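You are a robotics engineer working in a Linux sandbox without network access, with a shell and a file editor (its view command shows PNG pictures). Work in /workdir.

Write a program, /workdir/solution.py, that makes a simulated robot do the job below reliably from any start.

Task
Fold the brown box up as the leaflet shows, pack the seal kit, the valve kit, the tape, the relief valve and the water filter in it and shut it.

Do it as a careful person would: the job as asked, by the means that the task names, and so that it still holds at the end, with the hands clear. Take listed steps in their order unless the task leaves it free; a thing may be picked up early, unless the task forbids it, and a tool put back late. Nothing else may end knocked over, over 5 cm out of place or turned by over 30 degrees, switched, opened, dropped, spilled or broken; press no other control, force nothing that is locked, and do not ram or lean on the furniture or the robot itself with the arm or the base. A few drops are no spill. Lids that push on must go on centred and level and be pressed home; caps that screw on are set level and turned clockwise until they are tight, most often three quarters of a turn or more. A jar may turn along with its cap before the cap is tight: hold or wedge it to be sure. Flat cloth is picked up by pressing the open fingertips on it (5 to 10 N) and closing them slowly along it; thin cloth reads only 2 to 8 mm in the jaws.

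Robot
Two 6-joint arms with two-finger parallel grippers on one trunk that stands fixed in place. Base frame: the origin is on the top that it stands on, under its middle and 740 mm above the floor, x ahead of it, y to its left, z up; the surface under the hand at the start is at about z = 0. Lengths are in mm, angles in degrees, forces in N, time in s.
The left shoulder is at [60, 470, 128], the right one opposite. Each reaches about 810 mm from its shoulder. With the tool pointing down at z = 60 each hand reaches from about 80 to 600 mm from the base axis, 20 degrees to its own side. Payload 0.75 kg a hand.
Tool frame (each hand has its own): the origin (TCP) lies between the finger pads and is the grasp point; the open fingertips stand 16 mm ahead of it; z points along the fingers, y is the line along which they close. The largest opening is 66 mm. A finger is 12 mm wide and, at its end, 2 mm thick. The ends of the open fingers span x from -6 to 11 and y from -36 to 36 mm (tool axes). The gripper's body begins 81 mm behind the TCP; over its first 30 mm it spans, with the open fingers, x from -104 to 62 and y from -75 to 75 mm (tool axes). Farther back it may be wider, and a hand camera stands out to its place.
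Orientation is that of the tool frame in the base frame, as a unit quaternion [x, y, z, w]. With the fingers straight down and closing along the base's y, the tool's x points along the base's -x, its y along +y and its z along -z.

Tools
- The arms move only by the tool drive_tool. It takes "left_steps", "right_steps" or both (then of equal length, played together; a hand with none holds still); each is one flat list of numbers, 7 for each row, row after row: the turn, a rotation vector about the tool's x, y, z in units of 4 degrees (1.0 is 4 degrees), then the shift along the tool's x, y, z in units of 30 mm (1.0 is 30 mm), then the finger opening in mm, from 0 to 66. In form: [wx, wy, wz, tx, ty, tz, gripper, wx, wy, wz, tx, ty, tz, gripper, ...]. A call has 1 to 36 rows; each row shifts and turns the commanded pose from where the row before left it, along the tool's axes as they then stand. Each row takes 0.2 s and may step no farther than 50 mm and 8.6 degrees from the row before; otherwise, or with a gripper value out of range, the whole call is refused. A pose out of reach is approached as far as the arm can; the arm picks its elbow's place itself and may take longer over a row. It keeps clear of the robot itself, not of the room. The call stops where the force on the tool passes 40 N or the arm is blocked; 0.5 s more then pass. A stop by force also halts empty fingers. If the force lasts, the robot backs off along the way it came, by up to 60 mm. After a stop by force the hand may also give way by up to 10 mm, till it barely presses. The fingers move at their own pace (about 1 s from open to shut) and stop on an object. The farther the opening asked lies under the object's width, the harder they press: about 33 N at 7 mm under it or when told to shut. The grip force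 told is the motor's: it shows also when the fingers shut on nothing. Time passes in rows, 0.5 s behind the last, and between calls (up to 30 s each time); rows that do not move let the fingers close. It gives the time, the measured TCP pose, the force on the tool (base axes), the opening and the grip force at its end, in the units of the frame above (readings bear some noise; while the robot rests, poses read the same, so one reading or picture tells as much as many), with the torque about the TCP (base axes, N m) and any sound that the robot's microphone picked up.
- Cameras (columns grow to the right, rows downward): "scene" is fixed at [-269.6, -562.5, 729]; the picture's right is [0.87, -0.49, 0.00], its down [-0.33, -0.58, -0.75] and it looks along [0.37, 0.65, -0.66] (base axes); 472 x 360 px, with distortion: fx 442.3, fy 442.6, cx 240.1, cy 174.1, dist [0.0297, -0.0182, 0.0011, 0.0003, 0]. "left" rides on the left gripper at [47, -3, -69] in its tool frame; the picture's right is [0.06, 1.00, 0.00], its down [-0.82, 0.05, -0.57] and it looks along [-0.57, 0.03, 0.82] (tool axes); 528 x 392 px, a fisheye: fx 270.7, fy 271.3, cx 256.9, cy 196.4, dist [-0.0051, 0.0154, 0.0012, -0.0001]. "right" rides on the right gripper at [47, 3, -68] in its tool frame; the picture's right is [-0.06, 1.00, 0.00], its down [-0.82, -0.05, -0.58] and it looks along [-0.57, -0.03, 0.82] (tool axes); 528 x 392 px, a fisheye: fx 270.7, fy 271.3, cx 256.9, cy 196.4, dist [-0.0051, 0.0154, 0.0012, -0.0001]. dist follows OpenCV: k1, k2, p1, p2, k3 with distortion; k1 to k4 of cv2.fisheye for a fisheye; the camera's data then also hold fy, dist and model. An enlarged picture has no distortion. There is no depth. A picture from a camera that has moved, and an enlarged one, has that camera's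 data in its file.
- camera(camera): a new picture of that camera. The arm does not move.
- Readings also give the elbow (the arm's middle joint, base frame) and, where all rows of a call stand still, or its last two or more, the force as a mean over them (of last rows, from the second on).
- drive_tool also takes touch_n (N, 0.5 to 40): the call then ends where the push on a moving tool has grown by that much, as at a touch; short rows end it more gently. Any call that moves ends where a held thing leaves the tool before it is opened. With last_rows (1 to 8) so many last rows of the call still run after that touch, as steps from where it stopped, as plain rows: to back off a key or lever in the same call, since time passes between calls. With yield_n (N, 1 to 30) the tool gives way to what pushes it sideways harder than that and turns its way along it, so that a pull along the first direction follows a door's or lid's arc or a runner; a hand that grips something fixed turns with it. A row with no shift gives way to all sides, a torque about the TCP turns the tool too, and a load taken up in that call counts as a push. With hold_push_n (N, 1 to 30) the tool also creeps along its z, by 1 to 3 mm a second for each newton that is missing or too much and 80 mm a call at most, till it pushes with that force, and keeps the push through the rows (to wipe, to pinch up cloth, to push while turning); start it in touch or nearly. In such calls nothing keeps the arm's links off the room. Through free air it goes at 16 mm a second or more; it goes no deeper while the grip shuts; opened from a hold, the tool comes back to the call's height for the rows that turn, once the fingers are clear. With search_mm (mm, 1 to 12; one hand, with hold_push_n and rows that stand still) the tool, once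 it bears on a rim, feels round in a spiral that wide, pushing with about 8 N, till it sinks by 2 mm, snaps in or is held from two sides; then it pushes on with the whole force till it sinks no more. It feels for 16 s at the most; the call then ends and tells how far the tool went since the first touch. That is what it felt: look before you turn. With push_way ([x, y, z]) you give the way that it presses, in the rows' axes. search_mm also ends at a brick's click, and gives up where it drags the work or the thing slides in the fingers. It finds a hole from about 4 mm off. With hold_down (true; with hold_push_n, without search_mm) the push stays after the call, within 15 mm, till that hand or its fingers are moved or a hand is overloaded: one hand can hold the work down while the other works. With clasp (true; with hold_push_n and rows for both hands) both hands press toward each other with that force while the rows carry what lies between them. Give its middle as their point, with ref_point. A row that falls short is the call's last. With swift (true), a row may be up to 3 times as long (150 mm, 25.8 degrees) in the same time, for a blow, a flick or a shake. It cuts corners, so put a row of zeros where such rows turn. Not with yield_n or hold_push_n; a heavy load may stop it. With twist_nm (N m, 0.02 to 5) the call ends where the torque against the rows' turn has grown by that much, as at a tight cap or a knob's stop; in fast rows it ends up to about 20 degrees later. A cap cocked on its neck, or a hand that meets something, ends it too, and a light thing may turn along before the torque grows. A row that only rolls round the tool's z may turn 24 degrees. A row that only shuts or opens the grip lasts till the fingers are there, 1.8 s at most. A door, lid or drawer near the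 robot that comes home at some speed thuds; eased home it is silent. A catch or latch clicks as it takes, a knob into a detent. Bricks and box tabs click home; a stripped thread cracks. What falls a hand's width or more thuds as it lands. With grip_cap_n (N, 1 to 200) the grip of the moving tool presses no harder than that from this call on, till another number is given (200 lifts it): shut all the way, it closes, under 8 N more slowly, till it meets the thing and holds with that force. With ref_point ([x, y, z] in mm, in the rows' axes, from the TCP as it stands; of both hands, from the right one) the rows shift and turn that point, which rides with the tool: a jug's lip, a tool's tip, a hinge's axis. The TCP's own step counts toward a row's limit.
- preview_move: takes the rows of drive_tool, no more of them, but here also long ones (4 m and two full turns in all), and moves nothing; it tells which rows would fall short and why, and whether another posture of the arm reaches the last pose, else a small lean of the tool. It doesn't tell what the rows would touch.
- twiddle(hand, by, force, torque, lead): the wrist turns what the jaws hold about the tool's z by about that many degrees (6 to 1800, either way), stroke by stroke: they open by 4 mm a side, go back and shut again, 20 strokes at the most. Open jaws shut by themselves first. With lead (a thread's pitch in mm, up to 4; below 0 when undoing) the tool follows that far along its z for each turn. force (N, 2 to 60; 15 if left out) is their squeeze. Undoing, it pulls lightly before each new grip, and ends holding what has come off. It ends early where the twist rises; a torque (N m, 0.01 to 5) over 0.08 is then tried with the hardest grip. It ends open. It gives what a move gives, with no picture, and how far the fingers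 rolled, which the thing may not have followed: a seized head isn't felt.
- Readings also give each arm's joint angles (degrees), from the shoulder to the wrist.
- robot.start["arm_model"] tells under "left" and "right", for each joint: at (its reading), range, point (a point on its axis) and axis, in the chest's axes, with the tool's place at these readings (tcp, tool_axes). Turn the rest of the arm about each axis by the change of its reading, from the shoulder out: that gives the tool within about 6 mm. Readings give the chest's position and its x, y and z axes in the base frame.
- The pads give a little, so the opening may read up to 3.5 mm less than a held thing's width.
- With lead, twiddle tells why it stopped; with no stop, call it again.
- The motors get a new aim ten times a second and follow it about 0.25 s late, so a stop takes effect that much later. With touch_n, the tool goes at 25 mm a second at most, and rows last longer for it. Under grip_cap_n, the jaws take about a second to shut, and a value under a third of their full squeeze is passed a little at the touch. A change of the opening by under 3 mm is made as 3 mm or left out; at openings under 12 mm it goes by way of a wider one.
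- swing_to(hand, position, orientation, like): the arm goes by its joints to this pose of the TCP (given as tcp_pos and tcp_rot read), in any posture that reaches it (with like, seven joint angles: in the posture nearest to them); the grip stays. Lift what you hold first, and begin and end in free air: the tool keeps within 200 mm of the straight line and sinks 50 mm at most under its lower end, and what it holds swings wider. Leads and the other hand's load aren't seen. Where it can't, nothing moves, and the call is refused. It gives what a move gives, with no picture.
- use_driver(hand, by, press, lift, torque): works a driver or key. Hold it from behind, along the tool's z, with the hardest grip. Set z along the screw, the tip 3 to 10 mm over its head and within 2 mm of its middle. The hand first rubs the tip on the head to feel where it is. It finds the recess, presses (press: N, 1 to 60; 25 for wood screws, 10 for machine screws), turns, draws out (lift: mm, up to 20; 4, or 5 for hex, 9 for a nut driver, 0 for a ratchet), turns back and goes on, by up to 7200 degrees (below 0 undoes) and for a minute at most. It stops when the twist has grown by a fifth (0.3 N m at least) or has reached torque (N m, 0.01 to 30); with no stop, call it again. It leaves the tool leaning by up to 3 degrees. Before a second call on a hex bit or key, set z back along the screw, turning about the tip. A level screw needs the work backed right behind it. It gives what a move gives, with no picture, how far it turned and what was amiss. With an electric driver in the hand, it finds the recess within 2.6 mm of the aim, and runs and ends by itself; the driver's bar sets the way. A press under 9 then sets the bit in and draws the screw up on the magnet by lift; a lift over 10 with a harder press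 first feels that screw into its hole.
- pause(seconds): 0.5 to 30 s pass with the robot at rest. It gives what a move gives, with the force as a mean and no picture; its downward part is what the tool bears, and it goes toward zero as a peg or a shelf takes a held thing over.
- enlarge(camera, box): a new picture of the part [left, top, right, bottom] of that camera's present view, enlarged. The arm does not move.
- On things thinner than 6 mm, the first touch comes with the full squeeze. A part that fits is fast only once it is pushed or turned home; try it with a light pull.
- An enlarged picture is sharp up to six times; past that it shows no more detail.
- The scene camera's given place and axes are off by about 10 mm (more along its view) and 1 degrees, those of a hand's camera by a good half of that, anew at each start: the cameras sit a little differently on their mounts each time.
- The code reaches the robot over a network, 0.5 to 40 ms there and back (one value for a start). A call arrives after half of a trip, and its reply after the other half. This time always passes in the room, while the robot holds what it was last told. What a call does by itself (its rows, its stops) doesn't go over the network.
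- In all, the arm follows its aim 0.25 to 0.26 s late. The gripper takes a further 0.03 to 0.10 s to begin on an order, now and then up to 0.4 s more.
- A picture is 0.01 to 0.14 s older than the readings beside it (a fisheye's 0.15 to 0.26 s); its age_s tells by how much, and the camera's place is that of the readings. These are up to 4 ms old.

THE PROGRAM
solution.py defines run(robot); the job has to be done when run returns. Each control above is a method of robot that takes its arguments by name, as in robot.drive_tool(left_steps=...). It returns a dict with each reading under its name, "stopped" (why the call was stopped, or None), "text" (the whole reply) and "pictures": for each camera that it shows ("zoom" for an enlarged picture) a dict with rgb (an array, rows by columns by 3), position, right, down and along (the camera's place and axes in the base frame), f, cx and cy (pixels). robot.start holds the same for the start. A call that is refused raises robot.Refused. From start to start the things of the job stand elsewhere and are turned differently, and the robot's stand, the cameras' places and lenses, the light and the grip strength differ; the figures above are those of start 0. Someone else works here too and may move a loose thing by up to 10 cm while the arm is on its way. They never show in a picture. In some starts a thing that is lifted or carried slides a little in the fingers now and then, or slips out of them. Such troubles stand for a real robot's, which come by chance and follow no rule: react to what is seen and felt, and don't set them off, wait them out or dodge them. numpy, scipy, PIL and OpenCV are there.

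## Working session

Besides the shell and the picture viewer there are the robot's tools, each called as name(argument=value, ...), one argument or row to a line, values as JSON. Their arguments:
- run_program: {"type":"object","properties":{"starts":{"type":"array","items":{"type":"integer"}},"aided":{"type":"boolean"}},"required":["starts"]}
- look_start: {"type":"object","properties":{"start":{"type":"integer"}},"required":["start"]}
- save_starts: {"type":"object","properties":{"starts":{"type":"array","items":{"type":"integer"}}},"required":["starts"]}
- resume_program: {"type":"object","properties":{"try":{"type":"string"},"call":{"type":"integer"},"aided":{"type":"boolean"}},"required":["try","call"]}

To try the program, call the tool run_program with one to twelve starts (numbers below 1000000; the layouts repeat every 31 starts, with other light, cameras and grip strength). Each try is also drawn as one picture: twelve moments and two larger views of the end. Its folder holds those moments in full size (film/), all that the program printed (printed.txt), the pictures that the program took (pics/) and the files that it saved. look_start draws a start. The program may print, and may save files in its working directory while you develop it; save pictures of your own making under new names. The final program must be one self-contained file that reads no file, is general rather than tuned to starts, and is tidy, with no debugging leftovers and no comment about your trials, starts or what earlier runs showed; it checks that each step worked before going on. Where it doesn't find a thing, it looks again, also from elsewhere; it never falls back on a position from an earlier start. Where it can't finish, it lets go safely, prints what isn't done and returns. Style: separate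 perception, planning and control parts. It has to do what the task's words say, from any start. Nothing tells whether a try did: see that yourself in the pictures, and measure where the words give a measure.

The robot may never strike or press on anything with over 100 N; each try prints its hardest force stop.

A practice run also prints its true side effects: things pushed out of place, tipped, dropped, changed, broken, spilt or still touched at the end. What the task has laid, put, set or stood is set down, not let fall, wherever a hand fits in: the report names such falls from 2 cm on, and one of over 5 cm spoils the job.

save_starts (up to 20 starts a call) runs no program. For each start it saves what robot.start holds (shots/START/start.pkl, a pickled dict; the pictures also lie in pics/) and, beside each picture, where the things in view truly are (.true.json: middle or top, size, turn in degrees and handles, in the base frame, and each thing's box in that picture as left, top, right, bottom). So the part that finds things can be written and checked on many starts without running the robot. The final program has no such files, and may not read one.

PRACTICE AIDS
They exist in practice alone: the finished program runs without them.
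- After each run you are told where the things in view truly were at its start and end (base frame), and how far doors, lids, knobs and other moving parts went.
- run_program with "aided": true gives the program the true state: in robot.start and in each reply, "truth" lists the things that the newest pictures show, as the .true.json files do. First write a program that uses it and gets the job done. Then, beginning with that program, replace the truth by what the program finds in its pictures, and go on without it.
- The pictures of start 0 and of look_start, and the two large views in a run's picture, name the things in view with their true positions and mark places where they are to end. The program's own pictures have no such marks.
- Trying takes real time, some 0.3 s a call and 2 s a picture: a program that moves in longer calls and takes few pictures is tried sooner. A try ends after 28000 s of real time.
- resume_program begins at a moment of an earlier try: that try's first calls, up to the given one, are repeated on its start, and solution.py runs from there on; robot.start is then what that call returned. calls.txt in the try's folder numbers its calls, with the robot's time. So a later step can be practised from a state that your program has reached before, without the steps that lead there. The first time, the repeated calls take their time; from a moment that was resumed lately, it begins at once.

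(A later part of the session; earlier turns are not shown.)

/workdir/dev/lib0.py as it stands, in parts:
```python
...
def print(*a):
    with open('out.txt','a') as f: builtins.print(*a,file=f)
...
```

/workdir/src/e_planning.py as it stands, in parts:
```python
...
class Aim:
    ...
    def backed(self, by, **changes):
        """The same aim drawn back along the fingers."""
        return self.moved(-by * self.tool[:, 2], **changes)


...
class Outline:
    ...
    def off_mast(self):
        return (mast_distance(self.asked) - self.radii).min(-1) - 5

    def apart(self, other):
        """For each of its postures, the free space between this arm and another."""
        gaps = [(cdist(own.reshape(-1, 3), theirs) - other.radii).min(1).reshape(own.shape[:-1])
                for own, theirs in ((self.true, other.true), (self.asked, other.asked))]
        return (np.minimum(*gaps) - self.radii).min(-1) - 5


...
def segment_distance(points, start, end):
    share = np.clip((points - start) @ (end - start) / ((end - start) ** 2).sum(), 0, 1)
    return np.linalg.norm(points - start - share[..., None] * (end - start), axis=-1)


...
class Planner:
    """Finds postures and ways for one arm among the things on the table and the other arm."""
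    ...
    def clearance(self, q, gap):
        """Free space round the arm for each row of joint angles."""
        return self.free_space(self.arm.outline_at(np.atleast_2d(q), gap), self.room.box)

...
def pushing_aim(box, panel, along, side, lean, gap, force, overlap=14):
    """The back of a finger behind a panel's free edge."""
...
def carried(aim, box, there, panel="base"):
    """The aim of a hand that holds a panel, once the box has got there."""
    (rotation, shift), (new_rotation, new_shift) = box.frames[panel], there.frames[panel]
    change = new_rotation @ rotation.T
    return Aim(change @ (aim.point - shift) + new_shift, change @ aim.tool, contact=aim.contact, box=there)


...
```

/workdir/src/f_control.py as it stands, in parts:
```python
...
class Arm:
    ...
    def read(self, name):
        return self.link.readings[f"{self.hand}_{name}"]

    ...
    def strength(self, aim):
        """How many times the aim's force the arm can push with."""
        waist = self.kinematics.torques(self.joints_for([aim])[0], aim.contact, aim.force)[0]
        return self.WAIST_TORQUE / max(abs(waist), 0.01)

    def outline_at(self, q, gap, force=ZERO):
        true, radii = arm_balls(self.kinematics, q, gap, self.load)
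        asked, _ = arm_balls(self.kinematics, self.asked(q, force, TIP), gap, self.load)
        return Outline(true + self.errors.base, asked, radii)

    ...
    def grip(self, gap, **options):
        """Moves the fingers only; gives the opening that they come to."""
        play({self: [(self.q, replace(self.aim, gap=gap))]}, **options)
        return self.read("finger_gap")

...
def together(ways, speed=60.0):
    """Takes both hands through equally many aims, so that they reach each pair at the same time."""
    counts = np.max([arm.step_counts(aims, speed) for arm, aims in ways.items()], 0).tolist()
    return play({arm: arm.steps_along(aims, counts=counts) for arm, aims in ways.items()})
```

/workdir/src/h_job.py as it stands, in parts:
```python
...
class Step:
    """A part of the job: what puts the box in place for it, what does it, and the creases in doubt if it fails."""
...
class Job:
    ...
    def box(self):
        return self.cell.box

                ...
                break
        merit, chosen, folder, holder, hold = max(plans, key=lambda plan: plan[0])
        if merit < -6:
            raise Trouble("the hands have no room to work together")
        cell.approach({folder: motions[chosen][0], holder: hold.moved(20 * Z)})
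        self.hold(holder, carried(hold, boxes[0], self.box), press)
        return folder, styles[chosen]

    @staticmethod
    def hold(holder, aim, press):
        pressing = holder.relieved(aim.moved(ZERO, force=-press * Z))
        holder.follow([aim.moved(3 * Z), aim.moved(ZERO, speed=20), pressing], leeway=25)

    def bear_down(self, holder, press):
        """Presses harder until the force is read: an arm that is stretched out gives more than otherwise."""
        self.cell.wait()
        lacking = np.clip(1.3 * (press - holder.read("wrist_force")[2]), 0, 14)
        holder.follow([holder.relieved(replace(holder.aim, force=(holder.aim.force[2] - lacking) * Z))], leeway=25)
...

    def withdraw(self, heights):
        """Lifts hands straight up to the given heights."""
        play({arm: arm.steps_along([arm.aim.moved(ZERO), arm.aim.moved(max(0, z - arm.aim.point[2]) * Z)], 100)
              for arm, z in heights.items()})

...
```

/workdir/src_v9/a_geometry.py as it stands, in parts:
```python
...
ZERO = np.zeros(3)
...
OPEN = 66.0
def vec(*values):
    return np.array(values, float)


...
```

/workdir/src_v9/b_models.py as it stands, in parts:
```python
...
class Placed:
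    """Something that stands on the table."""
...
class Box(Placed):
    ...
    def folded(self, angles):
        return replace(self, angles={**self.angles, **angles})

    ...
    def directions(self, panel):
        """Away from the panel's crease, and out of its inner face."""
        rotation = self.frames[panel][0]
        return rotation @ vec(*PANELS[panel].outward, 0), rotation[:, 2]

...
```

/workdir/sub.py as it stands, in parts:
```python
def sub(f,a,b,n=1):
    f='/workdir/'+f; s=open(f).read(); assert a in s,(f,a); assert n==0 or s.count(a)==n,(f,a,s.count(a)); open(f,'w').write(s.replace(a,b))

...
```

```bash
cd /workdir && cat src/a_geometry.py; sed -n 30,230p src/b_models.py
```

```text
"""Folds a flat roll-front mailer box, packs five spares into it and shuts it.

The file has five parts: models (arm, hand and box), perception, planning, control and the job.
Lengths are in mm, angles in degrees, forces in N.
"""
import itertools
import re
from contextlib import suppress
from dataclasses import dataclass, field, replace
from functools import cached_property, partial
from typing import Callable

import cv2
import numpy as np
from scipy.spatial.distance import cdist
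from scipy.spatial.transform import Rotation


class Trouble(Exception):
    """A step did not work."""


# ======================================================================================
# Models
# ======================================================================================

X, Y, Z = np.eye(3)
ZERO = np.zeros(3)
DOWN = np.diag([-1.0, 1.0, -1.0])       # tool pointing down, closing along y
TIP = np.array([3.0, 0.0, 16.0])        # middle of the fingertips, in the tool frame
OPEN = 66.0


def vec(*values):
    return np.array(values, float)


def unit(v):
    v = np.asarray(v, float)
    return v / np.maximum(np.linalg.norm(v, axis=-1, keepdims=True), 1e-12)


def sin(degrees):
    return np.sin(np.radians(degrees))


def cos(degrees):
    return np.cos(np.radians(degrees))


def atan2(y, x):
    return np.degrees(np.arctan2(y, x))


def wrap(degrees, period=360.0):
    return (degrees + period / 2) % period - period / 2


def turn(axis, degrees):
    """Rotation matrices about a unit axis, one for each angle."""
    k = np.array([[0, -axis[2], axis[1]], [axis[2], 0, -axis[0]], [-axis[1], axis[0], 0]])
    degrees = np.asarray(degrees, float)[..., None, None]
    return np.eye(3) + sin(degrees) * k + (1 - cos(degrees)) * (k @ k)


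def from_rotvec(degrees):
    return turn(unit(degrees), np.linalg.norm(degrees))


def to_rotvec(matrix):
    return np.degrees(Rotation.from_matrix(matrix).as_rotvec())


class Kinematics:
    """Closed-form kinematics of one arm. All methods take arrays of poses or joint angles."""

    REAL_JOINTS = [0, 1, 3, 4, 5, 6]

    def __init__(self, model, chest):
        points = np.array(model["point"]) + chest
        upper = points[3] - points[1]
        mirror = np.sign(model["axis"][0][2])
        self.signs = vec(mirror, 1, 1, mirror, 1, mirror)
        ahead = turn(Z, mirror * model["at"][0]) @ X
        self.shoulder = points[1]
        self.upper = np.linalg.norm(upper)
        self.crook = atan2(upper @ ahead, upper[2]) - model["at"][1]
        self.fore = np.linalg.norm(points[5] - points[3])
        self.hand = np.linalg.norm(np.array(model["tcp"]) + chest - points[5])
        self.low, self.high = np.array(model["range"])[self.REAL_JOINTS].T
        self.low[2] = self.crook + 12       # keeps the elbow from locking straight

    def links(self, q):
        """Elbow, wrist, TCP, tool orientation and the six joint axes."""
        q1, q2, q3, q4, q5, q6 = np.moveaxis(np.asarray(q, float), -1, 0)
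        waist = turn(Z, q1)
        forearm = waist @ turn(Y, q2 + q3) @ turn(Z, q4)
        tool = forearm @ turn(Y, q5) @ turn(Z, q6)
        elbow = self.shoulder + self.upper * (waist @ turn(Y, q2 + self.crook))[..., 2]
        wrist = elbow + self.fore * forearm[..., 2]
        axes = np.stack([waist[..., 2], waist[..., 1], waist[..., 1],
                         forearm[..., 2], forearm[..., 1], tool[..., 2]], -2)
        return elbow, wrist, wrist + self.hand * tool[..., 2], tool, axes

    def forward(self, q):
        return self.links(q)[2:4]

    def inverse(self, tcp, tool, near=None):
        """Joint angles, elbow up and straight if out of reach. `near` picks the wrist's posture."""
        to_wrist = tcp - self.hand * tool[..., 2] - self.shoulder
        span = np.linalg.norm(to_wrist, axis=-1)
        stretch = (span ** 2 - self.upper ** 2 - self.fore ** 2) / (2 * self.upper * self.fore)
        bend = np.degrees(np.arccos(np.clip(stretch, -1, 1)))
        q1 = atan2(to_wrist[..., 1], to_wrist[..., 0])
        q2 = (atan2(np.hypot(to_wrist[..., 0], to_wrist[..., 1]), to_wrist[..., 2]) - self.crook
              - atan2(self.fore * sin(bend), self.upper + self.fore * cos(bend)))
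        q3 = bend + self.crook
        rest = np.swapaxes(turn(Z, q1) @ turn(Y, q2 + q3), -1, -2) @ tool
        q = np.stack([q1, q2, q3, atan2(rest[..., 1, 2], rest[..., 0, 2]),
                      atan2(np.hypot(rest[..., 0, 2], rest[..., 1, 2]), rest[..., 2, 2]),
                      atan2(rest[..., 2, 1], -rest[..., 2, 0])], -1)
        if near is None:
            return q
        flipped = wrap(q * vec(1, 1, 1, 1, -1, 1) + vec(0, 0, 0, 180, 0, 180))
        return np.where(np.abs(wrap(q[..., 3:4] - near[3])) > 90, flipped, q)

    def room(self, q):
        """Degrees left to the nearest joint limit; negative out of reach."""
        return np.minimum(q - self.low, self.high - q).min(-1)

    def torques(self, q, point, force):
        """Joint torques (N m) that make the hand push with `force` at `point` (tool frame)."""
        elbow, wrist, tcp, tool, axes = self.links(q)
        pivots = np.stack(np.broadcast_arrays(self.shoulder, self.shoulder, elbow, wrist, wrist, wrist), -2)
        return np.cross(axes, (tcp + tool @ point)[..., None, :] - pivots) @ force / 1000

    def weight_levers(self, q):
        """Lever (m) of gravity about each joint for the upper arm, forearm, tool z and tool x."""
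        elbow, wrist, _, tool, axes = self.links(q)
        parts = np.stack([elbow - self.shoulder, wrist - elbow, 100 * tool[..., 2], 100 * tool[..., 0]], -2)
        return axes @ np.swapaxes(np.cross(parts, -Z), -1, -2) / 1000

CARD = 3.0                          # thickness of the card
BLANK_MIDDLE = vec(0, 52, CARD)     # about which the flat blank's weight lies
BLANK_SPREAD = 170.0                # how far from there, in the mean


@dataclass(frozen=True)
class Panel:
    """A rigid part of the blank, in the flat blank's frame: x to its right, y toward its lid."""
    parent: str
    hinge: tuple            # a point of its crease
    outward: tuple          # direction from the crease across the panel
    outline: tuple

    @property
    def axis(self):
        return vec(self.outward[1], -self.outward[0], 0)

    @property
    def moment(self):
        """What it takes to fold the crease, in N mm."""
        return 1.7 * np.ptp(np.array(self.outline) @ self.axis[:2])

    @cached_property
    def ring(self):
        """Points all round it, half way through the card."""
        corners = np.c_[self.outline, np.full(len(self.outline), CARD / 2)]
        return np.vstack([np.linspace(start, end, 1 + int(np.linalg.norm(end - start) / 30), endpoint=False)
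                          for start, end in zip(corners, np.roll(corners, -1, 0))])

    def spot(self, out, along, z=0.0):
        """A point so far out from the crease and along it; z is 0 on the outer face."""
        return vec(*self.hinge, z) + out * vec(*self.outward, 0) + along * self.axis

    def width(self, along):
        outs = np.arange(1, 160, 0.5)
        return outs[(outline_distance(self.outline, self.spot(outs[:, None], along)) > 0).argmax()] - 0.25


def make_panels():
    def whole(half):
        return tuple(half) + tuple((-x, y) for x, y in reversed(half))

    panels = {
        "base": Panel("", (0, 0), (0, 1), whole([(106.5, -81.5), (106.5, 81.5)])),
        "front": Panel("base", (0, -81.5), (0, -1), whole([(108, -134.6), (108, -81.5)])),
        "rim": Panel("front", (0, -134.6), (0, -1), whole([(103.5, -141.5), (103.5, -134.6)])),
        "inner": Panel("rim", (0, -141.5), (0, -1), whole(
            [(41.5, -192.1), (44, -195.1), (73.5, -195.1), (76.5, -192.1), (100.3, -192.1),
             (103.4, -141.5)])),
        "back": Panel("base", (0, 81.5), (0, 1), whole([(106.2, 81.5), (106.2, 134.6)])),
        "lid": Panel("back", (0, 134.6), (0, 1), whole([(102.3, 134.6), (102.3, 287.7)])),
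        "flap": Panel("lid", (0, 287.7), (0, 1), whole([(96.5, 287.7), (85, 332)])),
    }
    side = [(106.5, -78.5), (159.5, -78.5), (159.5, 78.5), (106.5, 78.5)]
    ear = [(110, 78.5), (157.5, 78.5), (157.5, 118.3), (147.5, 137.7), (110, 137.7)]
    wing = [(102.3, 141.2), (111, 143), (119.3, 148.3), (128.3, 158), (137.8, 172.5), (146.6, 190),
            (146.6, 263.3), (102.3, 280.6)]
    for name, s in (("right", 1), ("left", -1)):
        panels[f"{name} side"] = Panel(
            "base", (s * 106.5, 0), (s, 0), tuple((s * x, y) for x, y in side))
        panels[f"{name} wing"] = Panel(
            "lid", (s * 102.3, 215), (s, 0), tuple((s * x, y) for x, y in wing))
        for end, e in (("back", 1), ("front", -1)):
            panels[f"{name} {end} ear"] = Panel(
                f"{name} side", (s * 134, e * 78.5), (0, e), tuple((s * x, e * y) for x, y in ear))
    return panels


PANELS = make_panels()
HINGES = [name for name in PANELS if name != "base"]
STANDING = [name for name in HINGES if "side" in name or "ear" in name]
FRONT = ["front", "rim", "inner"]
SLOTS = [((s * 40.3, -77.3), (s * 77.2, -77.3), (s * 77.2, -72.7), (s * 40.3, -72.7)) for s in (1, -1)]


def outline_distance(outline, points):
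    """Distance of points in a plane from a polygon's border, negative inside."""
    start = np.array(outline)
    step = np.roll(start, -1, 0) - start
    dx, dy = points[..., None, 0] - start[:, 0], points[..., None, 1] - start[:, 1]
    share = np.clip((dx * step[:, 0] + dy * step[:, 1]) / (step ** 2).sum(1), 0, 1)
    distance = np.hypot(dx - share * step[:, 0], dy - share * step[:, 1]).min(-1)
    crossed = ((dy < 0) != (dy < step[:, 1])) & ((dx * step[:, 1] - dy * step[:, 0]) * step[:, 1] < 0)
    return np.where(crossed.sum(-1) % 2, -distance, distance)


@dataclass(frozen=True)
class Placed:
    """Something that stands on the table."""
    x: float
    y: float
    yaw: float

    @property
    def axes(self):
        return turn(Z, self.yaw)

    def at(self, x, y, z):
        """A point of its own frame, in the base frame."""
        return vec(self.x, self.y, 0) + self.axes @ vec(x, y, z)

    def local(self, points):
        return (points - vec(self.x, self.y, 0)) @ self.axes

    def carrying(self, place):
        """A place in its own frame, in the base frame."""
        return Placed(*self.at(place.x, place.y, 0)[:2], self.yaw + place.yaw)

    def within(self, place):
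        return Placed(*self.local(place.at(0, 0, 0))[:2], place.yaw - self.yaw)

    def off(self, other):
        """How far it stands from another place; a degree counts as two mm."""
        return np.linalg.norm([self.x - other.x, self.y - other.y, 2 * wrap(self.yaw - other.yaw)])


@dataclass(frozen=True)
class Box(Placed):
    """Where the box stands, how far each crease is folded and how far its front is tipped up."""
    angles: dict = field(default_factory=lambda: dict.fromkeys(HINGES, 0.0))
    tip: float = 0.0
    z: float = 0.0

    @property
    def lid_slope(self):
        """0 for a lid that lies open and flat, 180 for a shut one."""
        return self.angles["back"] + self.angles["lid"]

    def folded(self, angles):
        return replace(self, angles={**self.angles, **angles})

    def tipped(self, by, about):
        """The box rocked on the crease of the panel `about`."""
        crease = vec(*PANELS[about].hinge, CARD / 2)
        box = replace(self, tip=self.tip + by)
        return box.moved(self.point(about, crease) - box.point(about, crease))

    def moved(self, shift):
        return replace(self, x=self.x + shift[0], y=self.y + shift[1], z=self.z + shift[2])

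    @cached_property
    def frames(self):
        """For each panel the rotation and shift from the flat blank's frame to the base frame."""
        pivot, tipped = vec(*PANELS["back"].hinge, CARD / 2), self.axes @ turn(X, -self.tip)
        frames = {"base": (tipped, self.at(*pivot) + self.z * Z - tipped @ pivot)}
        for name in HINGES:
            panel = PANELS[name]
            rotation, shift = frames[panel.parent]
            own = rotation @ turn(panel.axis, self.angles[name])
            frames[name] = own, shift + (rotation - own) @ vec(*panel.hinge, CARD / 2)
        return frames

    def point(self, panel, flat):
        """Where a point of the flat blank is now."""
        rotation, shift = self.frames[panel]
        return flat @ rotation.T + shift

    def directions(self, panel):
        """Away from the panel's crease, and out of its inner face."""
        rotation = self.frames[panel][0]
        return rotation @ vec(*PANELS[panel].outward, 0), rotation[:, 2]

    def distance(self, points, panels=PANELS):
        """Distance of points from the card."""
        nearest = np.full(points.shape[:-1], 1e3)
        for name in panels:
            rotation, shift = self.frames[name]
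            corners = np.array(PANELS[name].outline)
            low, high = vec(*corners.min(0), 0), vec(*corners.max(0), CARD)
            nearest = np.minimum(nearest, block_distance((points - shift) @ rotation, low, high))
        return nearest


def block_distance(points, low, high):
    beyond = np.maximum(low - points, points - high)
    return np.sqrt((np.maximum(beyond, 0) ** 2).sum(-1)) + np.minimum(beyond.max(-1), 0)


@dataclass(frozen=True)
class Spare:
    """A thing to pack: its length, width and height, and where it goes in the box's frame."""
    size: tuple
    berth: Placed


SPARES = {
    "seal kit": Spare((70, 45, 20), Placed(-53, 29, 90)),
    "valve kit": Spare((70, 45, 20), Placed(53, 29, 90)),
    "tape": Spare((52, 52, 18), Placed(-12, -35, 90)),
    "relief valve": Spare((56, 24, 21), Placed(51, -32, 0)),
    "water filter": Spare((60, 24, 21), Placed(0, 36, 90)),
}
LEAFLET = vec(210, 96, 262)     # half width, half depth and height of the leaflet on its stand
LEAFLET_TOP = 52.0              # how far behind the stand's middle its top edge leans
BOARD = vec(110, 150, 12)       # half width, half depth and height of the board
LOAD = vec(88, 128, 36)         # and of the spares on it
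```

```bash
cd /workdir && cat > fin.sh <<'E'
cd /workdir; cat src/*.py | grep -v -E '^\s*(note|show|trace)\(' > ${1:-solution.py}
E
chmod +x fin.sh; ./fin.sh /tmp/final.py; python3 -m py_compile /tmp/final.py && wc /tmp/final.py; python3 -m pyflakes /tmp/final.py; awk 'length>120{print FILENAME": "FNR": "length}' src/*.py; grep -n "note(\|show(\|trace(\|open(\|print(" /tmp/final.py
```

```text
  2539  14235 123600 /tmp/final.py
src/c_perception.py: 379: 122
src/e_planning.py: 40: 122
src/e_planning.py: 111: 123
src/e_planning.py: 317: 129
src/e_planning.py: 431: 121
src/e_planning.py: 479: 124
src/f_control.py: 86: 122
src/f_control.py: 111: 127
src/g_cell.py: 167: 122
src/h_job.py: 99: 125
src/h_job.py: 337: 122
src/h_job.py: 624: 123
src/h_job.py: 635: 122
src/h_job.py: 682: 123
1251:def footprint(name, place, fingers=0.0):
1260:    return -block_distance(footprint(name, place), vec(-89, -66, -99), vec(89, 75, 99)).max()
1266:        points = footprint(name, place, 7)
2516:                print(f"Trying again: {trouble}.")
2534:        print("The box is folded, packed and shut.")
2539:        print(f"Stopped because {trouble}. Not done: {'; '.join(undone)}.")
python3.13: No module named pyflakes
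```

```bash
cd /workdir && cat > lint.py <<'E'
import ast,sys,re,collections
s=open(sys.argv[1]).read(); t=ast.parse(s)
names=collections.Counter(re.findall(r'[A-Za-z_]\w*',re.sub(r'""".*?"""|#.*?\n','',s,flags=re.S)))
for n in ast.walk(t):
    if isinstance(n,(ast.FunctionDef,ast.ClassDef)) and names[n.name]<2 and not n.name.startswith('__'): print('unused def',n.name,n.lineno)
    if isinstance(n,ast.FunctionDef):
        st={x.id for x in ast.walk(n) if isinstance(x,ast.Name) and isinstance(x.ctx,ast.Store)}|{a.arg for a in n.args.args}
        ld={x.id for x in ast.walk(n) if isinstance(x,ast.Name) and isinstance(x.ctx,ast.Load)}
        for u in st-ld-{'_'}: print('unused var',u,n.name,n.lineno)
    if isinstance(n,ast.Name) and isinstance(n.ctx,ast.Store) and names[n.id]<2: print('once',n.id,n.lineno)
    if isinstance(n,ast.alias) and names[n.asname or n.name]<2: print('import',n.name)
for i,l in enumerate(s.split('\n'),1):
    if len(l)>120: print('long',i,l)
E
python3 lint.py /tmp/final.py
```

```text
unused def run 2524
unused var self withdraw 1948
long 746         return box.folded(max((dict(zip(ranges, angles)) for angles in itertools.product(*ranges.values())), key=fitness))
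long 884     """Balls that cover an arm as it truly stands, and as it is commanded, which is what the robot's own guard goes by."""
long 955                 nearest, segment_distance(local, ZERO, shoulder * Z) - 66, np.linalg.norm(points - shoulder, axis=-1) - 86,
long 1160         aims.append(pushing_aim(bent, "inner", 0, side, 14, min(OPEN, 20 + 80 * share), 2 * share * bent.directions("inner")[1]))
long 1274     return max((Placed(*place) for place in itertools.product(range(-60, 61, 6), range(-40, 49, 6), (0, 90))), key=merit)
long 1321     middles = start + (end - start) * np.array(list(itertools.product((0.5, 0, 1, 1.5), (0.5, 0.1, 0.9), (0.5, 0, 1, 1.5))))
long 1411         """The joint angles to ask for so that the joints, but for friction, come to rest at q and push with the force."""
long 1436         push = max(range(5), key=lambda push: min(4, self.outline_at(q, self.gap, aim.force + push * X).off_mast()) - push / 2)
long 1729             crowded = Planner(self.back, self.room, self.front.outline_at(pair[1], OPEN)).clearance(pair[0], OPEN)[0] < 40
long 1943                 if holder.strength(braced) >= 1 and holder.outline_at(holder.q, holder.gap, braced.force).apart(outline) > 1:
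long 2168         together({folder: aims, holder: [replace(carried(holder.aim, self.box, aim.box), force=aim.force * vec(-1, -1, 0))
long 2440         """Takes the box by its far side and slides it to where the `rising` panels have room, unless it is about there."""
long 2451             return [grip.backed(45), grip] + [carried(grip, self.box, there.folded({wall: 94}), wall) for there in places]
long 2497                 *[Step(f"fold the {ear} in", partial(clear_of_mast, 40), partial(self.fold_ear, ear), []) for ear in ears],
```

```bash
cd /workdir && cat > /tmp/p4.py <<'E'
exec(open('sub.py').read())
P,E_,F,G,H='src/c_perception.py','src/e_planning.py','src/f_control.py','src/g_cell.py','src/h_job.py'
sub(P,'''        return box.folded(max((dict(zip(ranges, angles)) for angles in itertools.product(*ranges.values())), key=fitness))''',
'''        candidates = (dict(zip(ranges, angles)) for angles in itertools.product(*ranges.values()))
        return box.folded(max(candidates, key=fitness))''')
sub(E_,'''as it truly stands, and as it is commanded, which is what the robot's own guard goes by."""''','''as it truly stands and as it is commanded; the robot's guard goes by the latter."""''')
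sub(E_,'''                nearest, segment_distance(local, ZERO, shoulder * Z) - 66, np.linalg.norm(points - shoulder, axis=-1) - 86,
''','''                nearest, segment_distance(local, ZERO, shoulder * Z) - 66,
                np.linalg.norm(points - shoulder, axis=-1) - 86,
''')
sub(E_,'''        aims.append(pushing_aim(bent, "inner", 0, side, 14, min(OPEN, 20 + 80 * share), 2 * share * bent.directions("inner")[1]))''',
'''        force = 2 * share * bent.directions("inner")[1]
        aims.append(pushing_aim(bent, "inner", 0, side, 14, min(OPEN, 20 + 80 * share), force))''')
sub(E_,'''    return max((Placed(*place) for place in itertools.product(range(-60, 61, 6), range(-40, 49, 6), (0, 90))), key=merit)''',
'''    places = itertools.product(range(-60, 61, 6), range(-40, 49, 6), (0, 90))
    return max((Placed(*place) for place in places), key=merit)''')
sub(E_,'''    middles = start + (end - start) * np.array(list(itertools.product((0.5, 0, 1, 1.5), (0.5, 0.1, 0.9), (0.5, 0, 1, 1.5))))''',
'''    shares = np.array(list(itertools.product((0.5, 0, 1, 1.5), (0.5, 0.1, 0.9), (0.5, 0, 1, 1.5))))
    middles = start + (end - start) * shares''')
sub(F,'''"""The joint angles to ask for so that the joints, but for friction, come to rest at q and push with the force."""''',
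'''"""The joint angles to ask for so that, but for friction, the arm rests at q and pushes with the force."""''')
sub(F,'''        push = max(range(5), key=lambda push: min(4, self.outline_at(q, self.gap, aim.force + push * X).off_mast()) - push / 2)
        return replace(aim, force=aim.force + push * X)''','''        merits = [min(4, self.outline_at(q, self.gap, aim.force + push * X).off_mast()) - push / 2 for push in range(5)]
        return replace(aim, force=aim.force + np.argmax(merits) * X)''')
sub(G,'''            crowded = Planner(self.back, self.room, self.front.outline_at(pair[1], OPEN)).clearance(pair[0], OPEN)[0] < 40
''','''            planner = Planner(self.back, self.room, self.front.outline_at(pair[1], OPEN))
            crowded = planner.clearance(pair[0], OPEN)[0] < 40
''')
sub(H,'''                if holder.strength(braced) >= 1 and holder.outline_at(holder.q, holder.gap, braced.force).apart(outline) > 1:
''','''                apart = holder.outline_at(holder.q, holder.gap, braced.force).apart(outline)
                if holder.strength(braced) >= 1 and apart > 1:
''')
sub(H,'''        together({folder: aims, holder: [replace(carried(holder.aim, self.box, aim.box), force=aim.force * vec(-1, -1, 0))
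                                         for aim in aims]}, 70)''','''        against = [replace(carried(holder.aim, self.box, aim.box), force=aim.force * vec(-1, -1, 0)) for aim in aims]
        together({folder: aims, holder: against}, 70)''')
sub(H,'''"""Takes the box by its far side and slides it to where the `rising` panels have room, unless it is about there."""''',
'''"""Slides the box by its far side to where the `rising` panels have room, unless it is about there."""''')
sub(H,'''            return [grip.backed(45), grip] + [carried(grip, self.box, there.folded({wall: 94}), wall) for there in places]''',
'''            sliding = [carried(grip, self.box, there.folded({wall: 94}), wall) for there in places]
            return [grip.backed(45), grip] + sliding''')
sub(H,'''                *[Step(f"fold the {ear} in", partial(clear_of_mast, 40), partial(self.fold_ear, ear), []) for ear in ears],''',
'''                *[Step(f"fold the {ear} in", partial(clear_of_mast, 40), partial(self.fold_ear, ear), [])
                  for ear in ears],''')
sub(H,'''    def withdraw(self, heights):''','''    @staticmethod
    def withdraw(heights):''')
E
python3 /tmp/p4.py; ./fin.sh /tmp/final.py; python3 lint.py /tmp/final.py; ./mk.sh; time python3 dry.py 3 | grep -c . ; python3 dry.py 2 | grep "EXC\|TROUBLE\|real"
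```

```text
unused def run 2534
73
real 47 cpu 48 [186 -96 -165] 
real	0m48.851s
user	0m45.287s
sys	0m3.731s
```

run_program(
  starts=[437,439,443,461,328,440,449,458,463,436,456,453],
  aided=true,
)

```text
start 437: the program ran to its end; ended at 962 s after 603 calls; force stops 0; side effects: none; picture: runs/074_start437/film.png
truly, at the start (base frame, mm): brown box middle [88.0, 169.0, 2.0], turned 15.0 degrees; seal kit middle [29.0, -149.0, 22.0], turned -14.0 degrees; brown box inside top [87.0, 171.0, 3.0], turned 15.0 degrees; valve kit middle [9.0, -247.0, 22.0], turned -9.0 degrees; tape middle [127.0, -170.0, 21.0], turned -102.0 degrees; relief valve middle [112.0, -269.0, 23.0], turned -102.0 degrees; water filter middle [205.0, -237.0, 23.0], turned -12.0 degrees; box leaflet middle [390.0, 80.0, 133.0], turned -92.0 degrees; brown box right front ear middle [244.0, 99.0, 2.0], turned to -0.0 degrees (shut 90.0, open 0.0); brown box inner wall middle [130.0, 7.0, 2.0], turned to -0.0 degrees (shut 90.0, open 0.0); brown box wall top middle [123.0, 35.0, 2.0], turned to -0.0 degrees (shut 90.0, open 0.0); brown box front wall middle [115.0, 64.0, 2.0], turned to -0.0 degrees (shut 90.0, open 0.0); brown box right side middle [216.0, 203.0, 2.0], turned to 0.0 degrees (shut 90.0, open 0.0); spares board middle [102.0, -216.0, 6.0], turned -102.0 degrees; brown box left front ear middle [-13.0, 31.0, 2.0], turned to -0.0 degrees (shut 90.0, open 0.0); brown box right back ear middle [189.0, 307.0, 2.0], turned to 0.0 degrees (shut 90.0, open 0.0)
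truly, at the end (base frame, mm): brown box middle [176.0, 26.0, 2.0], turned 0.0 degrees; spares board middle [102.0, -215.0, 6.0], turned -102.0 degrees; brown box back wall middle [175.0, 109.0, 28.0], turned to 87.8 degrees (shut 90.0, open 0.0); brown box wall top middle [176.0, -52.0, 55.0], turned to 79.7 degrees (shut 90.0, open 0.0); brown box left back ear middle [98.0, 104.0, 28.0], turned to 90.0 degrees (shut 90.0, open 0.0); brown box front wall middle [176.0, -55.0, 28.0], turned to 89.6 degrees (shut 90.0, open 0.0); brown box lid middle [176.0, 33.0, 52.0], turned to 93.9 degrees (shut 90.0, open 0.0); brown box inner wall middle [176.0, -48.0, 30.0], turned to 99.4 degrees (shut 90.0, open 0.0); brown box lid flap middle [176.0, -44.0, 28.0], turned to 86.0 degrees (shut 90.0, open 0.0); box leaflet middle [391.0, 80.0, 133.0], turned -92.0 degrees; brown box right lid wing middle [273.0, 31.0, 32.0], turned to 101.7 degrees (shut 90.0, open 0.0); brown box right side middle [282.0, 27.0, 28.0], turned to 91.2 degrees (shut 90.0, open 0.0); brown box left lid wing middle [73.0, 30.0, 32.0], turned to 88.1 degrees (shut 90.0, open 0.0); brown box left side middle [69.0, 26.0, 28.0], turned to 89.9 degrees (shut 90.0, open 0.0)
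truly, parts that move: brown box right front ear turns from 90 (shut) to 0 (open) degrees: -0 at the start, -68.4 to 153.7 on the way, 89.6 at the end; brown box inner wall turns from 90 (shut) to 0 (open) degrees: -0 at the start, -0.2 to 109.2 on the way, 99.4 at the end; brown box wall top turns from 90 (shut) to 0 (open) degrees: -0 at the start, -0.5 to 97.5 on the way, 79.7 at the end; brown box front wall turns from 90 (shut) to 0 (open) degrees: -0 at the start, -0.8 to 90.4 on the way, 89.6 at the end; brown box right side turns from 90 (shut) to 0 (open) degrees: 0 at the start, 0 to 157.9 on the way, 91.2 at the end; brown box left front ear turns from 90 (shut) to 0 (open) degrees: -0 at the start, -66.4 to 149.7 on the way, 89.6 at the end; brown box right back ear turns from 90 (shut) to 0 (open) degrees: 0 at the start, -68.3 to 154.6 on the way, 89.9 at the end; brown box back wall turns from 90 (shut) to 0 (open) degrees: -0 at the start, -1.4 to 90.5 on the way, 87.8 at the end

start 439: the program ran to its end; ended at 993 s after 608 calls; force stops 0; side effects: none; picture: runs/074_start439/film.png
truly, at the start (base frame, mm): brown box middle [84.0, 171.0, 2.0], turned -11.0 degrees; seal kit middle [4.0, -197.0, 22.0], turned 4.0 degrees; brown box inside top [85.0, 173.0, 3.0], turned -11.0 degrees; valve kit middle [15.0, -296.0, 22.0], turned 9.0 degrees; tape middle [104.0, -186.0, 21.0], turned -84.0 degrees; relief valve middle [119.0, -285.0, 23.0], turned -84.0 degrees; water filter middle [198.0, -226.0, 23.0], turned 6.0 degrees; brown box right lid wing middle [244.0, 360.0, 2.0], turned to 0.0 degrees (shut 90.0, open 0.0); spares board middle [94.0, -237.0, 6.0], turned -84.0 degrees; brown box lid flap middle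 [141.0, 476.0, 2.0], turned to 0.0 degrees (shut 90.0, open 0.0); brown box right back ear middle [235.0, 253.0, 2.0], turned to 0.0 degrees (shut 90.0, open 0.0); brown box lid middle [123.0, 379.0, 2.0], turned to 0.0 degrees (shut 90.0, open 0.0); box leaflet middle [433.0, 94.0, 133.0], turned -82.0 degrees; orange t-shirt middle [617.0, -284.0, 46.0], its own corners (two of the hem, then the upper outer ends) [[518.0, -241.0, 2.0], [550.0, -259.0, 1.0], [520.0, -323.0, 30.0], [520.0, -309.0, 4.0]], the middle of its top edge [675.0, -305.0, 79.0], 12% lying open; brown box back wall middle [104.0, 278.0, 2.0], turned to -0.0 degrees (shut 90.0, open 0.0)
truly, at the end (base frame, mm): spares board middle [94.0, -237.0, 6.0], turned -84.0 degrees; brown box wall top middle [182.0, -57.0, 55.0], turned to 79.8 degrees (shut 90.0, open 0.0); brown box back wall middle [168.0, 104.0, 28.0], turned to 87.8 degrees (shut 90.0, open 0.0); brown box front wall middle [182.0, -60.0, 28.0], turned to 89.6 degrees (shut 90.0, open 0.0); brown box inner wall middle [182.0, -53.0, 30.0], turned to 99.3 degrees (shut 90.0, open 0.0); brown box lid flap middle [181.0, -48.0, 26.0], turned to 85.2 degrees (shut 90.0, open 0.0); brown box lid middle [174.0, 29.0, 51.0], turned to 94.6 degrees (shut 90.0, open 0.0); brown box right lid wing middle [272.0, 35.0, 31.0], turned to 101.5 degrees (shut 90.0, open 0.0); brown box right side middle [281.0, 31.0, 28.0], turned to 91.2 degrees (shut 90.0, open 0.0); box leaflet middle [433.0, 94.0, 133.0], turned -82.0 degrees; brown box left side middle [69.0, 12.0, 28.0], turned to 90.6 degrees (shut 90.0, open 0.0)
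truly, parts that move: brown box right lid wing turns from 90 (shut) to 0 (open) degrees: 0 at the start, 0 to 172 on the way, 101.5 at the end; brown box lid flap turns from 90 (shut) to 0 (open) degrees: 0 at the start, -26.5 to 120.2 on the way, 85.2 at the end; brown box right back ear turns from 90 (shut) to 0 (open) degrees: 0 at the start, -70.6 to 155.1 on the way, 89.5 at the end; brown box lid turns from 90 (shut) to 0 (open) degrees: 0 at the start, -0.6 to 94.6 on the way, 94.6 at the end; brown box back wall turns from 90 (shut) to 0 (open) degrees: -0 at the start, -1.5 to 90.5 on the way, 87.8 at the end; brown box right side turns from 90 (shut) to 0 (open) degrees: 0 at the start, 0 to 158.6 on the way, 91.2 at the end; brown box front wall turns from 90 (shut) to 0 (open) degrees: -0 at the start, -1.8 to 90.4 on the way, 89.6 at the end; brown box right front ear turns from 90 (shut) to 0 (open) degrees: -0 at the start, -70.6 to 151.6 on the way, 89.6 at the end

start 443: the program ran to its end; ended at 966 s after 609 calls; force stops 0; side effects: none; picture: runs/074_start443/film.png
truly, at the start (base frame, mm): brown box middle [73.0, 152.0, 2.0], turned 1.0 degrees; seal kit middle [22.0, -154.0, 22.0], turned 3.0 degrees; valve kit middle [30.0, -253.0, 22.0], turned 8.0 degrees; tape middle [121.0, -145.0, 21.0], turned -85.0 degrees; relief valve middle [135.0, -244.0, 23.0], turned -85.0 degrees; water filter middle [215.0, -187.0, 23.0], turned 5.0 degrees; brown box right lid wing middle [192.0, 368.0, 2.0], turned to 0.0 degrees (shut 90.0, open 0.0); brown box right back ear middle [204.0, 261.0, 2.0], turned to 0.0 degrees (shut 90.0, open 0.0); box leaflet middle [419.0, 118.0, 133.0], turned -97.0 degrees; spares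 board middle [111.0, -196.0, 6.0], turned -85.0 degrees; orange t-shirt middle [616.0, -284.0, 46.0], its own corners (two of the hem, then the upper outer ends) [[518.0, -241.0, 2.0], [550.0, -260.0, 1.0], [520.0, -324.0, 30.0], [520.0, -309.0, 4.0]], the middle of its top edge [675.0, -305.0, 79.0], 12% lying open; brown box lid middle [70.0, 363.0, 2.0], turned to 0.0 degrees (shut 90.0, open 0.0); brown box right side middle [206.0, 154.0, 2.0], turned to 0.0 degrees (shut 90.0, open 0.0)
truly, at the end (base frame, mm): brown box middle [173.0, 14.0, 2.0], turned 5.0 degrees; brown box wall top middle [180.0, -64.0, 55.0], turned to 79.2 degrees (shut 90.0, open 0.0); spares board middle [111.0, -196.0, 6.0], turned -85.0 degrees; brown box back wall middle [165.0, 97.0, 28.0], turned to 87.8 degrees (shut 90.0, open 0.0); brown box front wall middle [180.0, -67.0, 28.0], turned to 89.6 degrees (shut 90.0, open 0.0); brown box inner wall middle [179.0, -60.0, 30.0], turned to 99.9 degrees (shut 90.0, open 0.0); brown box lid middle [172.0, 21.0, 51.0], turned to 94.6 degrees (shut 90.0, open 0.0); box leaflet middle [419.0, 118.0, 133.0], turned -97.0 degrees; brown box right side middle [278.0, 24.0, 28.0], turned to 91.1 degrees (shut 90.0, open 0.0); brown box left lid wing middle [75.0, 10.0, 31.0], turned to 101.6 degrees (shut 90.0, open 0.0); brown box left side middle [67.0, 5.0, 28.0], turned to 90.5 degrees (shut 90.0, open 0.0)
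truly, parts that move: brown box right lid wing turns from 90 (shut) to 0 (open) degrees: 0 at the start, -0.6 to 172 on the way, 101.6 at the end; brown box right back ear turns from 90 (shut) to 0 (open) degrees: 0 at the start, -68.9 to 155.9 on the way, 89.5 at the end; brown box lid turns from 90 (shut) to 0 (open) degrees: 0 at the start, -0.6 to 94.6 on the way, 94.6 at the end; brown box right side turns from 90 (shut) to 0 (open) degrees: 0 at the start, 0 to 158.1 on the way, 91.1 at the end; brown box back wall turns from 90 (shut) to 0 (open) degrees: -0 at the start, -1.5 to 90.5 on the way, 87.8 at the end; brown box right front ear turns from 90 (shut) to 0 (open) degrees: -0 at the start, -69 to 151.9 on the way, 89.6 at the end; brown box front wall turns from 90 (shut) to 0 (open) degrees: -0 at the start, -1 to 90.5 on the way, 89.6 at the end; brown box left back ear turns from 90 (shut) to 0 (open) degrees: 0 at the start, -70 to 151.6 on the way, 89.5 at the end

start 461: the program ran to its end; ended at 927 s after 575 calls; force stops 0; side effects: none; picture: runs/074_start461/film.png
truly, at the start (base frame, mm): brown box middle [74.0, 145.0, 2.0], turned 0.0 degrees; seal kit middle [0.0, -156.0, 22.0], turned 2.0 degrees; brown box inside top [74.0, 147.0, 3.0], turned 0.0 degrees; valve kit middle [7.0, -256.0, 22.0], turned 7.0 degrees; tape middle [100.0, -149.0, 21.0], turned -86.0 degrees; relief valve middle [112.0, -248.0, 23.0], turned -86.0 degrees; water filter middle [193.0, -192.0, 23.0], turned 4.0 degrees; box leaflet middle [410.0, 103.0, 133.0], turned -84.0 degrees; brown box right front ear middle [207.0, 38.0, 2.0], turned to -0.0 degrees (shut 90.0, open 0.0); brown box right side middle [207.0, 146.0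, 2.0], turned to 0.0 degrees (shut 90.0, open 0.0); brown box inner wall middle [75.0, -22.0, 2.0], turned to -0.0 degrees (shut 90.0, open 0.0); brown box wall top middle [75.0, 7.0, 2.0], turned to -0.0 degrees (shut 90.0, open 0.0); brown box front wall middle [74.0, 37.0, 2.0], turned to -0.0 degrees (shut 90.0, open 0.0); spares board middle [89.0, -200.0, 6.0], turned -86.0 degrees; brown box right back ear middle [207.0, 253.0, 2.0], turned to 0.0 degrees (shut 90.0, open 0.0); brown box back wall middle [74.0, 254.0, 2.0], turned to -0.0 degrees (shut 90.0, open 0.0)
truly, at the end (base frame, mm): brown box middle [176.0, 30.0, 2.0], turned 5.0 degrees; brown box back wall middle [170.0, 112.0, 28.0], turned to 87.8 degrees (shut 90.0, open 0.0); spares board middle [89.0, -200.0, 6.0], turned -86.0 degrees; brown box wall top middle [183.0, -48.0, 55.0], turned to 79.3 degrees (shut 90.0, open 0.0); brown box lid middle [176.0, 37.0, 51.0], turned to 94.6 degrees (shut 90.0, open 0.0); brown box front wall middle [183.0, -52.0, 28.0], turned to 89.6 degrees (shut 90.0, open 0.0); brown box inner wall middle [182.0, -45.0, 30.0], turned to 99.8 degrees (shut 90.0, open 0.0); box leaflet middle [410.0, 103.0, 133.0], turned -84.0 degrees; brown box right side middle [282.0, 38.0, 28.0], turned to 91.2 degrees (shut 90.0, open 0.0); brown box left lid wing middle [78.0, 26.0, 31.0], turned to 101.9 degrees (shut 90.0, open 0.0); brown box left side middle [70.0, 21.0, 28.0], turned to 89.8 degrees (shut 90.0, open 0.0)
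truly, parts that move: brown box right front ear turns from 90 (shut) to 0 (open) degrees: -0 at the start, -68.3 to 150.8 on the way, 89.6 at the end; brown box right side turns from 90 (shut) to 0 (open) degrees: 0 at the start, 0 to 157.8 on the way, 91.2 at the end; brown box inner wall turns from 90 (shut) to 0 (open) degrees: -0 at the start, -0 to 110 on the way, 99.8 at the end; brown box wall top turns from 90 (shut) to 0 (open) degrees: -0 at the start, -0.3 to 97.2 on the way, 79.3 at the end; brown box front wall turns from 90 (shut) to 0 (open) degrees: -0 at the start, -3.1 to 90.5 on the way, 89.6 at the end; brown box right back ear turns from 90 (shut) to 0 (open) degrees: 0 at the start, -68.3 to 155.6 on the way, 89.5 at the end; brown box back wall turns from 90 (shut) to 0 (open) degrees: -0 at the start, -1.1 to 90.5 on the way, 87.8 at the end; brown box right lid wing turns from 90 (shut) to 0 (open) degrees: 0 at the start, 0 to 172 on the way, 101.7 at the end

start 328: the program ran to its end; ended at 999 s after 645 calls; force stops 0; side effects: none; picture: runs/074_start328/film.png
truly, at the start (base frame, mm): brown box middle [60.0, 172.0, 2.0], turned -20.0 degrees; seal kit middle [13.0, -190.0, 22.0], turned -8.0 degrees; brown box inside top [60.0, 174.0, 3.0], turned -20.0 degrees; valve kit middle [3.0, -289.0, 22.0], turned -3.0 degrees; tape middle [112.0, -200.0, 21.0], turned -96.0 degrees; relief valve middle [107.0, -300.0, 23.0], turned -96.0 degrees; water filter middle [197.0, -259.0, 23.0], turned -6.0 degrees; brown box right lid wing middle [247.0, 333.0, 2.0], turned to 0.0 degrees (shut 90.0, open 0.0); brown box lid flap middle [164.0, 464.0, 2.0], turned to 0.0 degrees (shut 90.0, open 0.0); brown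 box lid middle [131.0, 371.0, 2.0], turned to 0.0 degrees (shut 90.0, open 0.0); brown box right back ear middle [221.0, 229.0, 2.0], turned to 0.0 degrees (shut 90.0, open 0.0); box leaflet middle [395.0, 109.0, 133.0], turned -97.0 degrees; spares board middle [92.0, -248.0, 6.0], turned -96.0 degrees; brown box back wall middle [96.0, 274.0, 2.0], turned to -0.0 degrees (shut 90.0, open 0.0); brown box left lid wing middle [16.0, 416.0, 2.0], turned to 0.0 degrees (shut 90.0, open 0.0); orange t-shirt middle [616.0, -284.0, 46.0], its own corners (two of the hem, then the upper outer ends) [[518.0, -241.0, 2.0], [550.0, -260.0, 1.0], [520.0, -324.0, 30.0], [520.0, -309.0, 4.0]], the middle of its top edge [675.0, -305.0, 79.0], 12% lying open
truly, at the end (base frame, mm): brown box middle [173.0, 29.0, 2.0], turned -1.0 degrees; brown box back wall middle [175.0, 112.0, 28.0], turned to 87.8 degrees (shut 90.0, open 0.0); spares board middle [92.0, -248.0, 6.0], turned -96.0 degrees; brown box wall top middle [171.0, -49.0, 55.0], turned to 80.8 degrees (shut 90.0, open 0.0); brown box left back ear middle [98.0, 110.0, 28.0], turned to 89.5 degrees (shut 90.0, open 0.0); brown box lid middle [173.0, 36.0, 51.0], turned to 94.6 degrees (shut 90.0, open 0.0); box leaflet middle [398.0, 109.0, 133.0], turned -97.0 degrees; brown box front wall middle [171.0, -53.0, 28.0], turned to 89.5 degrees (shut 90.0, open 0.0); brown box inner wall middle [171.0, -45.0, 30.0], turned to 98.3 degrees (shut 90.0, open 0.0); brown box lid flap middle [171.0, -41.0, 26.0], turned to 85.2 degrees (shut 90.0, open 0.0); brown box right lid wing middle [271.0, 31.0, 31.0], turned to 101.7 degrees (shut 90.0, open 0.0); brown box right side middle [279.0, 26.0, 28.0], turned to 91.2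 degrees (shut 90.0, open 0.0); brown box left lid wing middle [75.0, 36.0, 31.0], turned to 101.5 degrees (shut 90.0, open 0.0); brown box left side middle [67.0, 32.0, 28.0], turned to 90.8 degrees (shut 90.0, open 0.0)
truly, parts that move: brown box right lid wing turns from 90 (shut) to 0 (open) degrees: 0 at the start, -0.3 to 172 on the way, 101.7 at the end; brown box lid flap turns from 90 (shut) to 0 (open) degrees: 0 at the start, -19.5 to 122 on the way, 85.2 at the end; brown box lid turns from 90 (shut) to 0 (open) degrees: 0 at the start, -0.6 to 94.7 on the way, 94.6 at the end; brown box right back ear turns from 90 (shut) to 0 (open) degrees: 0 at the start, -65.2 to 154.3 on the way, 89.5 at the end; brown box back wall turns from 90 (shut) to 0 (open) degrees: -0 at the start, -1.4 to 90.5 on the way, 87.8 at the end; brown box left lid wing turns from 90 (shut) to 0 (open) degrees: 0 at the start, -0.9 to 172 on the way, 101.5 at the end; brown box right side turns from 90 (shut) to 0 (open) degrees: 0 at the start, 0 to 156.8 on the way, 91.2 at the end; brown box right front ear turns from 90 (shut) to 0 (open) degrees: -0 at the start, -65.2 to 152.9 on the way, 89.6 at the end
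Trying again: the box is not where it was.

start 440: the program ran to its end; ended at 943 s after 591 calls; force stops 0; side effects: none; picture: runs/074_start440/film.png
truly, at the start (base frame, mm): brown box middle [90.0, 188.0, 2.0], turned -7.0 degrees; seal kit middle [45.0, -187.0, 22.0], turned -3.0 degrees; brown box inside top [90.0, 190.0, 3.0], turned -7.0 degrees; valve kit middle [42.0, -287.0, 22.0], turned 2.0 degrees; tape middle [145.0, -189.0, 21.0], turned -91.0 degrees; relief valve middle [147.0, -289.0, 23.0], turned -91.0 degrees; water filter middle [233.0, -241.0, 23.0], turned -1.0 degrees; brown box right lid wing middle [236.0, 387.0, 2.0], turned to 0.0 degrees (shut 90.0, open 0.0); brown box right back ear middle [234.0, 280.0, 2.0], turned to 0.0 degrees (shut 90.0, open 0.0); brown box lid flap middle [126.0, 496.0, 2.0], turned to 0.0 degrees (shut 90.0, open 0.0); brown box lid middle [114.0, 398.0, 2.0], turned to 0.0 degrees (shut 90.0, open 0.0); spares board middle [128.0, -239.0, 6.0], turned -91.0 degrees; brown box back wall middle [102.0, 296.0, 2.0], turned to -0.0 degrees (shut 90.0, open 0.0); brown box right side middle [222.0, 173.0, 2.0], turned to 0.0 degrees (shut 90.0, open 0.0); box leaflet middle [458.0, 77.0, 133.0], turned -86.0 degrees; orange t-shirt middle [617.0, -284.0, 46.0], its own corners (two of the hem, then the upper outer ends) [[518.0, -241.0, 2.0], [550.0, -259.0, 1.0], [520.0, -323.0, 30.0], [520.0, -309.0, 4.0]], the middle of its top edge [675.0, -305.0, 79.0], 12% lying open
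truly, at the end (base frame, mm): brown box middle [180.0, 32.0, 2.0], turned 4.0 degrees; spares board middle [128.0, -239.0, 6.0], turned -91.0 degrees; brown box back wall middle [174.0, 114.0, 28.0], turned to 87.8 degrees (shut 90.0, open 0.0); brown box wall top middle [186.0, -46.0, 55.0], turned to 80.7 degrees (shut 90.0, open 0.0); brown box lid middle [180.0, 39.0, 51.0], turned to 94.6 degrees (shut 90.0, open 0.0); brown box front wall middle [186.0, -50.0, 28.0], turned to 89.5 degrees (shut 90.0, open 0.0); brown box inner wall middle [186.0, -43.0, 30.0], turned to 98.5 degrees (shut 90.0, open 0.0); brown box lid flap middle [185.0, -38.0, 26.0], turned to 85.2 degrees (shut 90.0, open 0.0); brown box right lid wing middle [278.0, 44.0, 31.0], turned to 101.4 degrees (shut 90.0, open 0.0); brown box right side middle [286.0, 40.0, 28.0], turned to 91.2 degrees (shut 90.0, open 0.0); brown box left lid wing middle [82.0, 29.0, 31.0], turned to 101.2 degrees (shut 90.0, open 0.0); brown box left side middle [74.0, 24.0, 28.0], turned to 89.9 degrees (shut 90.0, open 0.0); box leaflet middle [458.0, 77.0, 133.0], turned -86.0 degrees
truly, parts that move: brown box right lid wing turns from 90 (shut) to 0 (open) degrees: 0 at the start, 0 to 172 on the way, 101.4 at the end; brown box right back ear turns from 90 (shut) to 0 (open) degrees: 0 at the start, -69.1 to 155.9 on the way, 89.5 at the end; brown box lid flap turns from 90 (shut) to 0 (open) degrees: 0 at the start, -27.2 to 119.8 on the way, 85.2 at the end; brown box lid turns from 90 (shut) to 0 (open) degrees: 0 at the start, -0.6 to 94.6 on the way, 94.6 at the end; brown box back wall turns from 90 (shut) to 0 (open) degrees: -0 at the start, -1.4 to 90.5 on the way, 87.8 at the end; brown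 box right side turns from 90 (shut) to 0 (open) degrees: 0 at the start, 0 to 158.3 on the way, 91.2 at the end; brown box right front ear turns from 90 (shut) to 0 (open) degrees: -0 at the start, -69.1 to 151.9 on the way, 89.6 at the end; brown box front wall turns from 90 (shut) to 0 (open) degrees: -0 at the start, -2.8 to 90.5 on the way, 89.5 at the end
Trying again: a thing has slipped from the fingers.

start 449: the program ran to its end; ended at 980 s after 596 calls; force stops 0; side effects: none; picture: runs/074_start449/film.png
truly, at the start (base frame, mm): brown box middle [80.0, 159.0, 2.0], turned 1.0 degrees; seal kit middle [19.0, -174.0, 22.0], turned 10.0 degrees; brown box inside top [80.0, 160.0, 3.0], turned 1.0 degrees; valve kit middle [39.0, -272.0, 22.0], turned 15.0 degrees; tape middle [117.0, -154.0, 21.0], turned -78.0 degrees; relief valve middle [142.0, -251.0, 23.0], turned -78.0 degrees; water filter middle [215.0, -185.0, 23.0], turned 12.0 degrees; brown box right lid wing middle [199.0, 375.0, 2.0], turned to 0.0 degrees (shut 90.0, open 0.0); brown box right back ear middle [211.0, 268.0, 2.0], turned to 0.0 degrees (shut 90.0, open 0.0); spares board middle [112.0, -206.0, 6.0], turned -78.0 degrees; brown box lid middle [77.0, 370.0, 2.0], turned to 0.0 degrees (shut 90.0, open 0.0); brown box right side middle [213.0, 160.0, 2.0], turned to 0.0 degrees (shut 90.0, open 0.0); box leaflet middle [432.0, 68.0, 133.0], turned -94.0 degrees; brown box back wall middle [78.0, 267.0, 2.0], turned to -0.0 degrees (shut 90.0, open 0.0); orange t-shirt middle [617.0, -284.0, 46.0], its own corners (two of the hem, then the upper outer ends) [[518.0, -241.0, 2.0], [550.0, -259.0, 1.0], [520.0, -323.0, 30.0], [520.0, -309.0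, 4.0]], the middle of its top edge [675.0, -305.0, 79.0], 12% lying open
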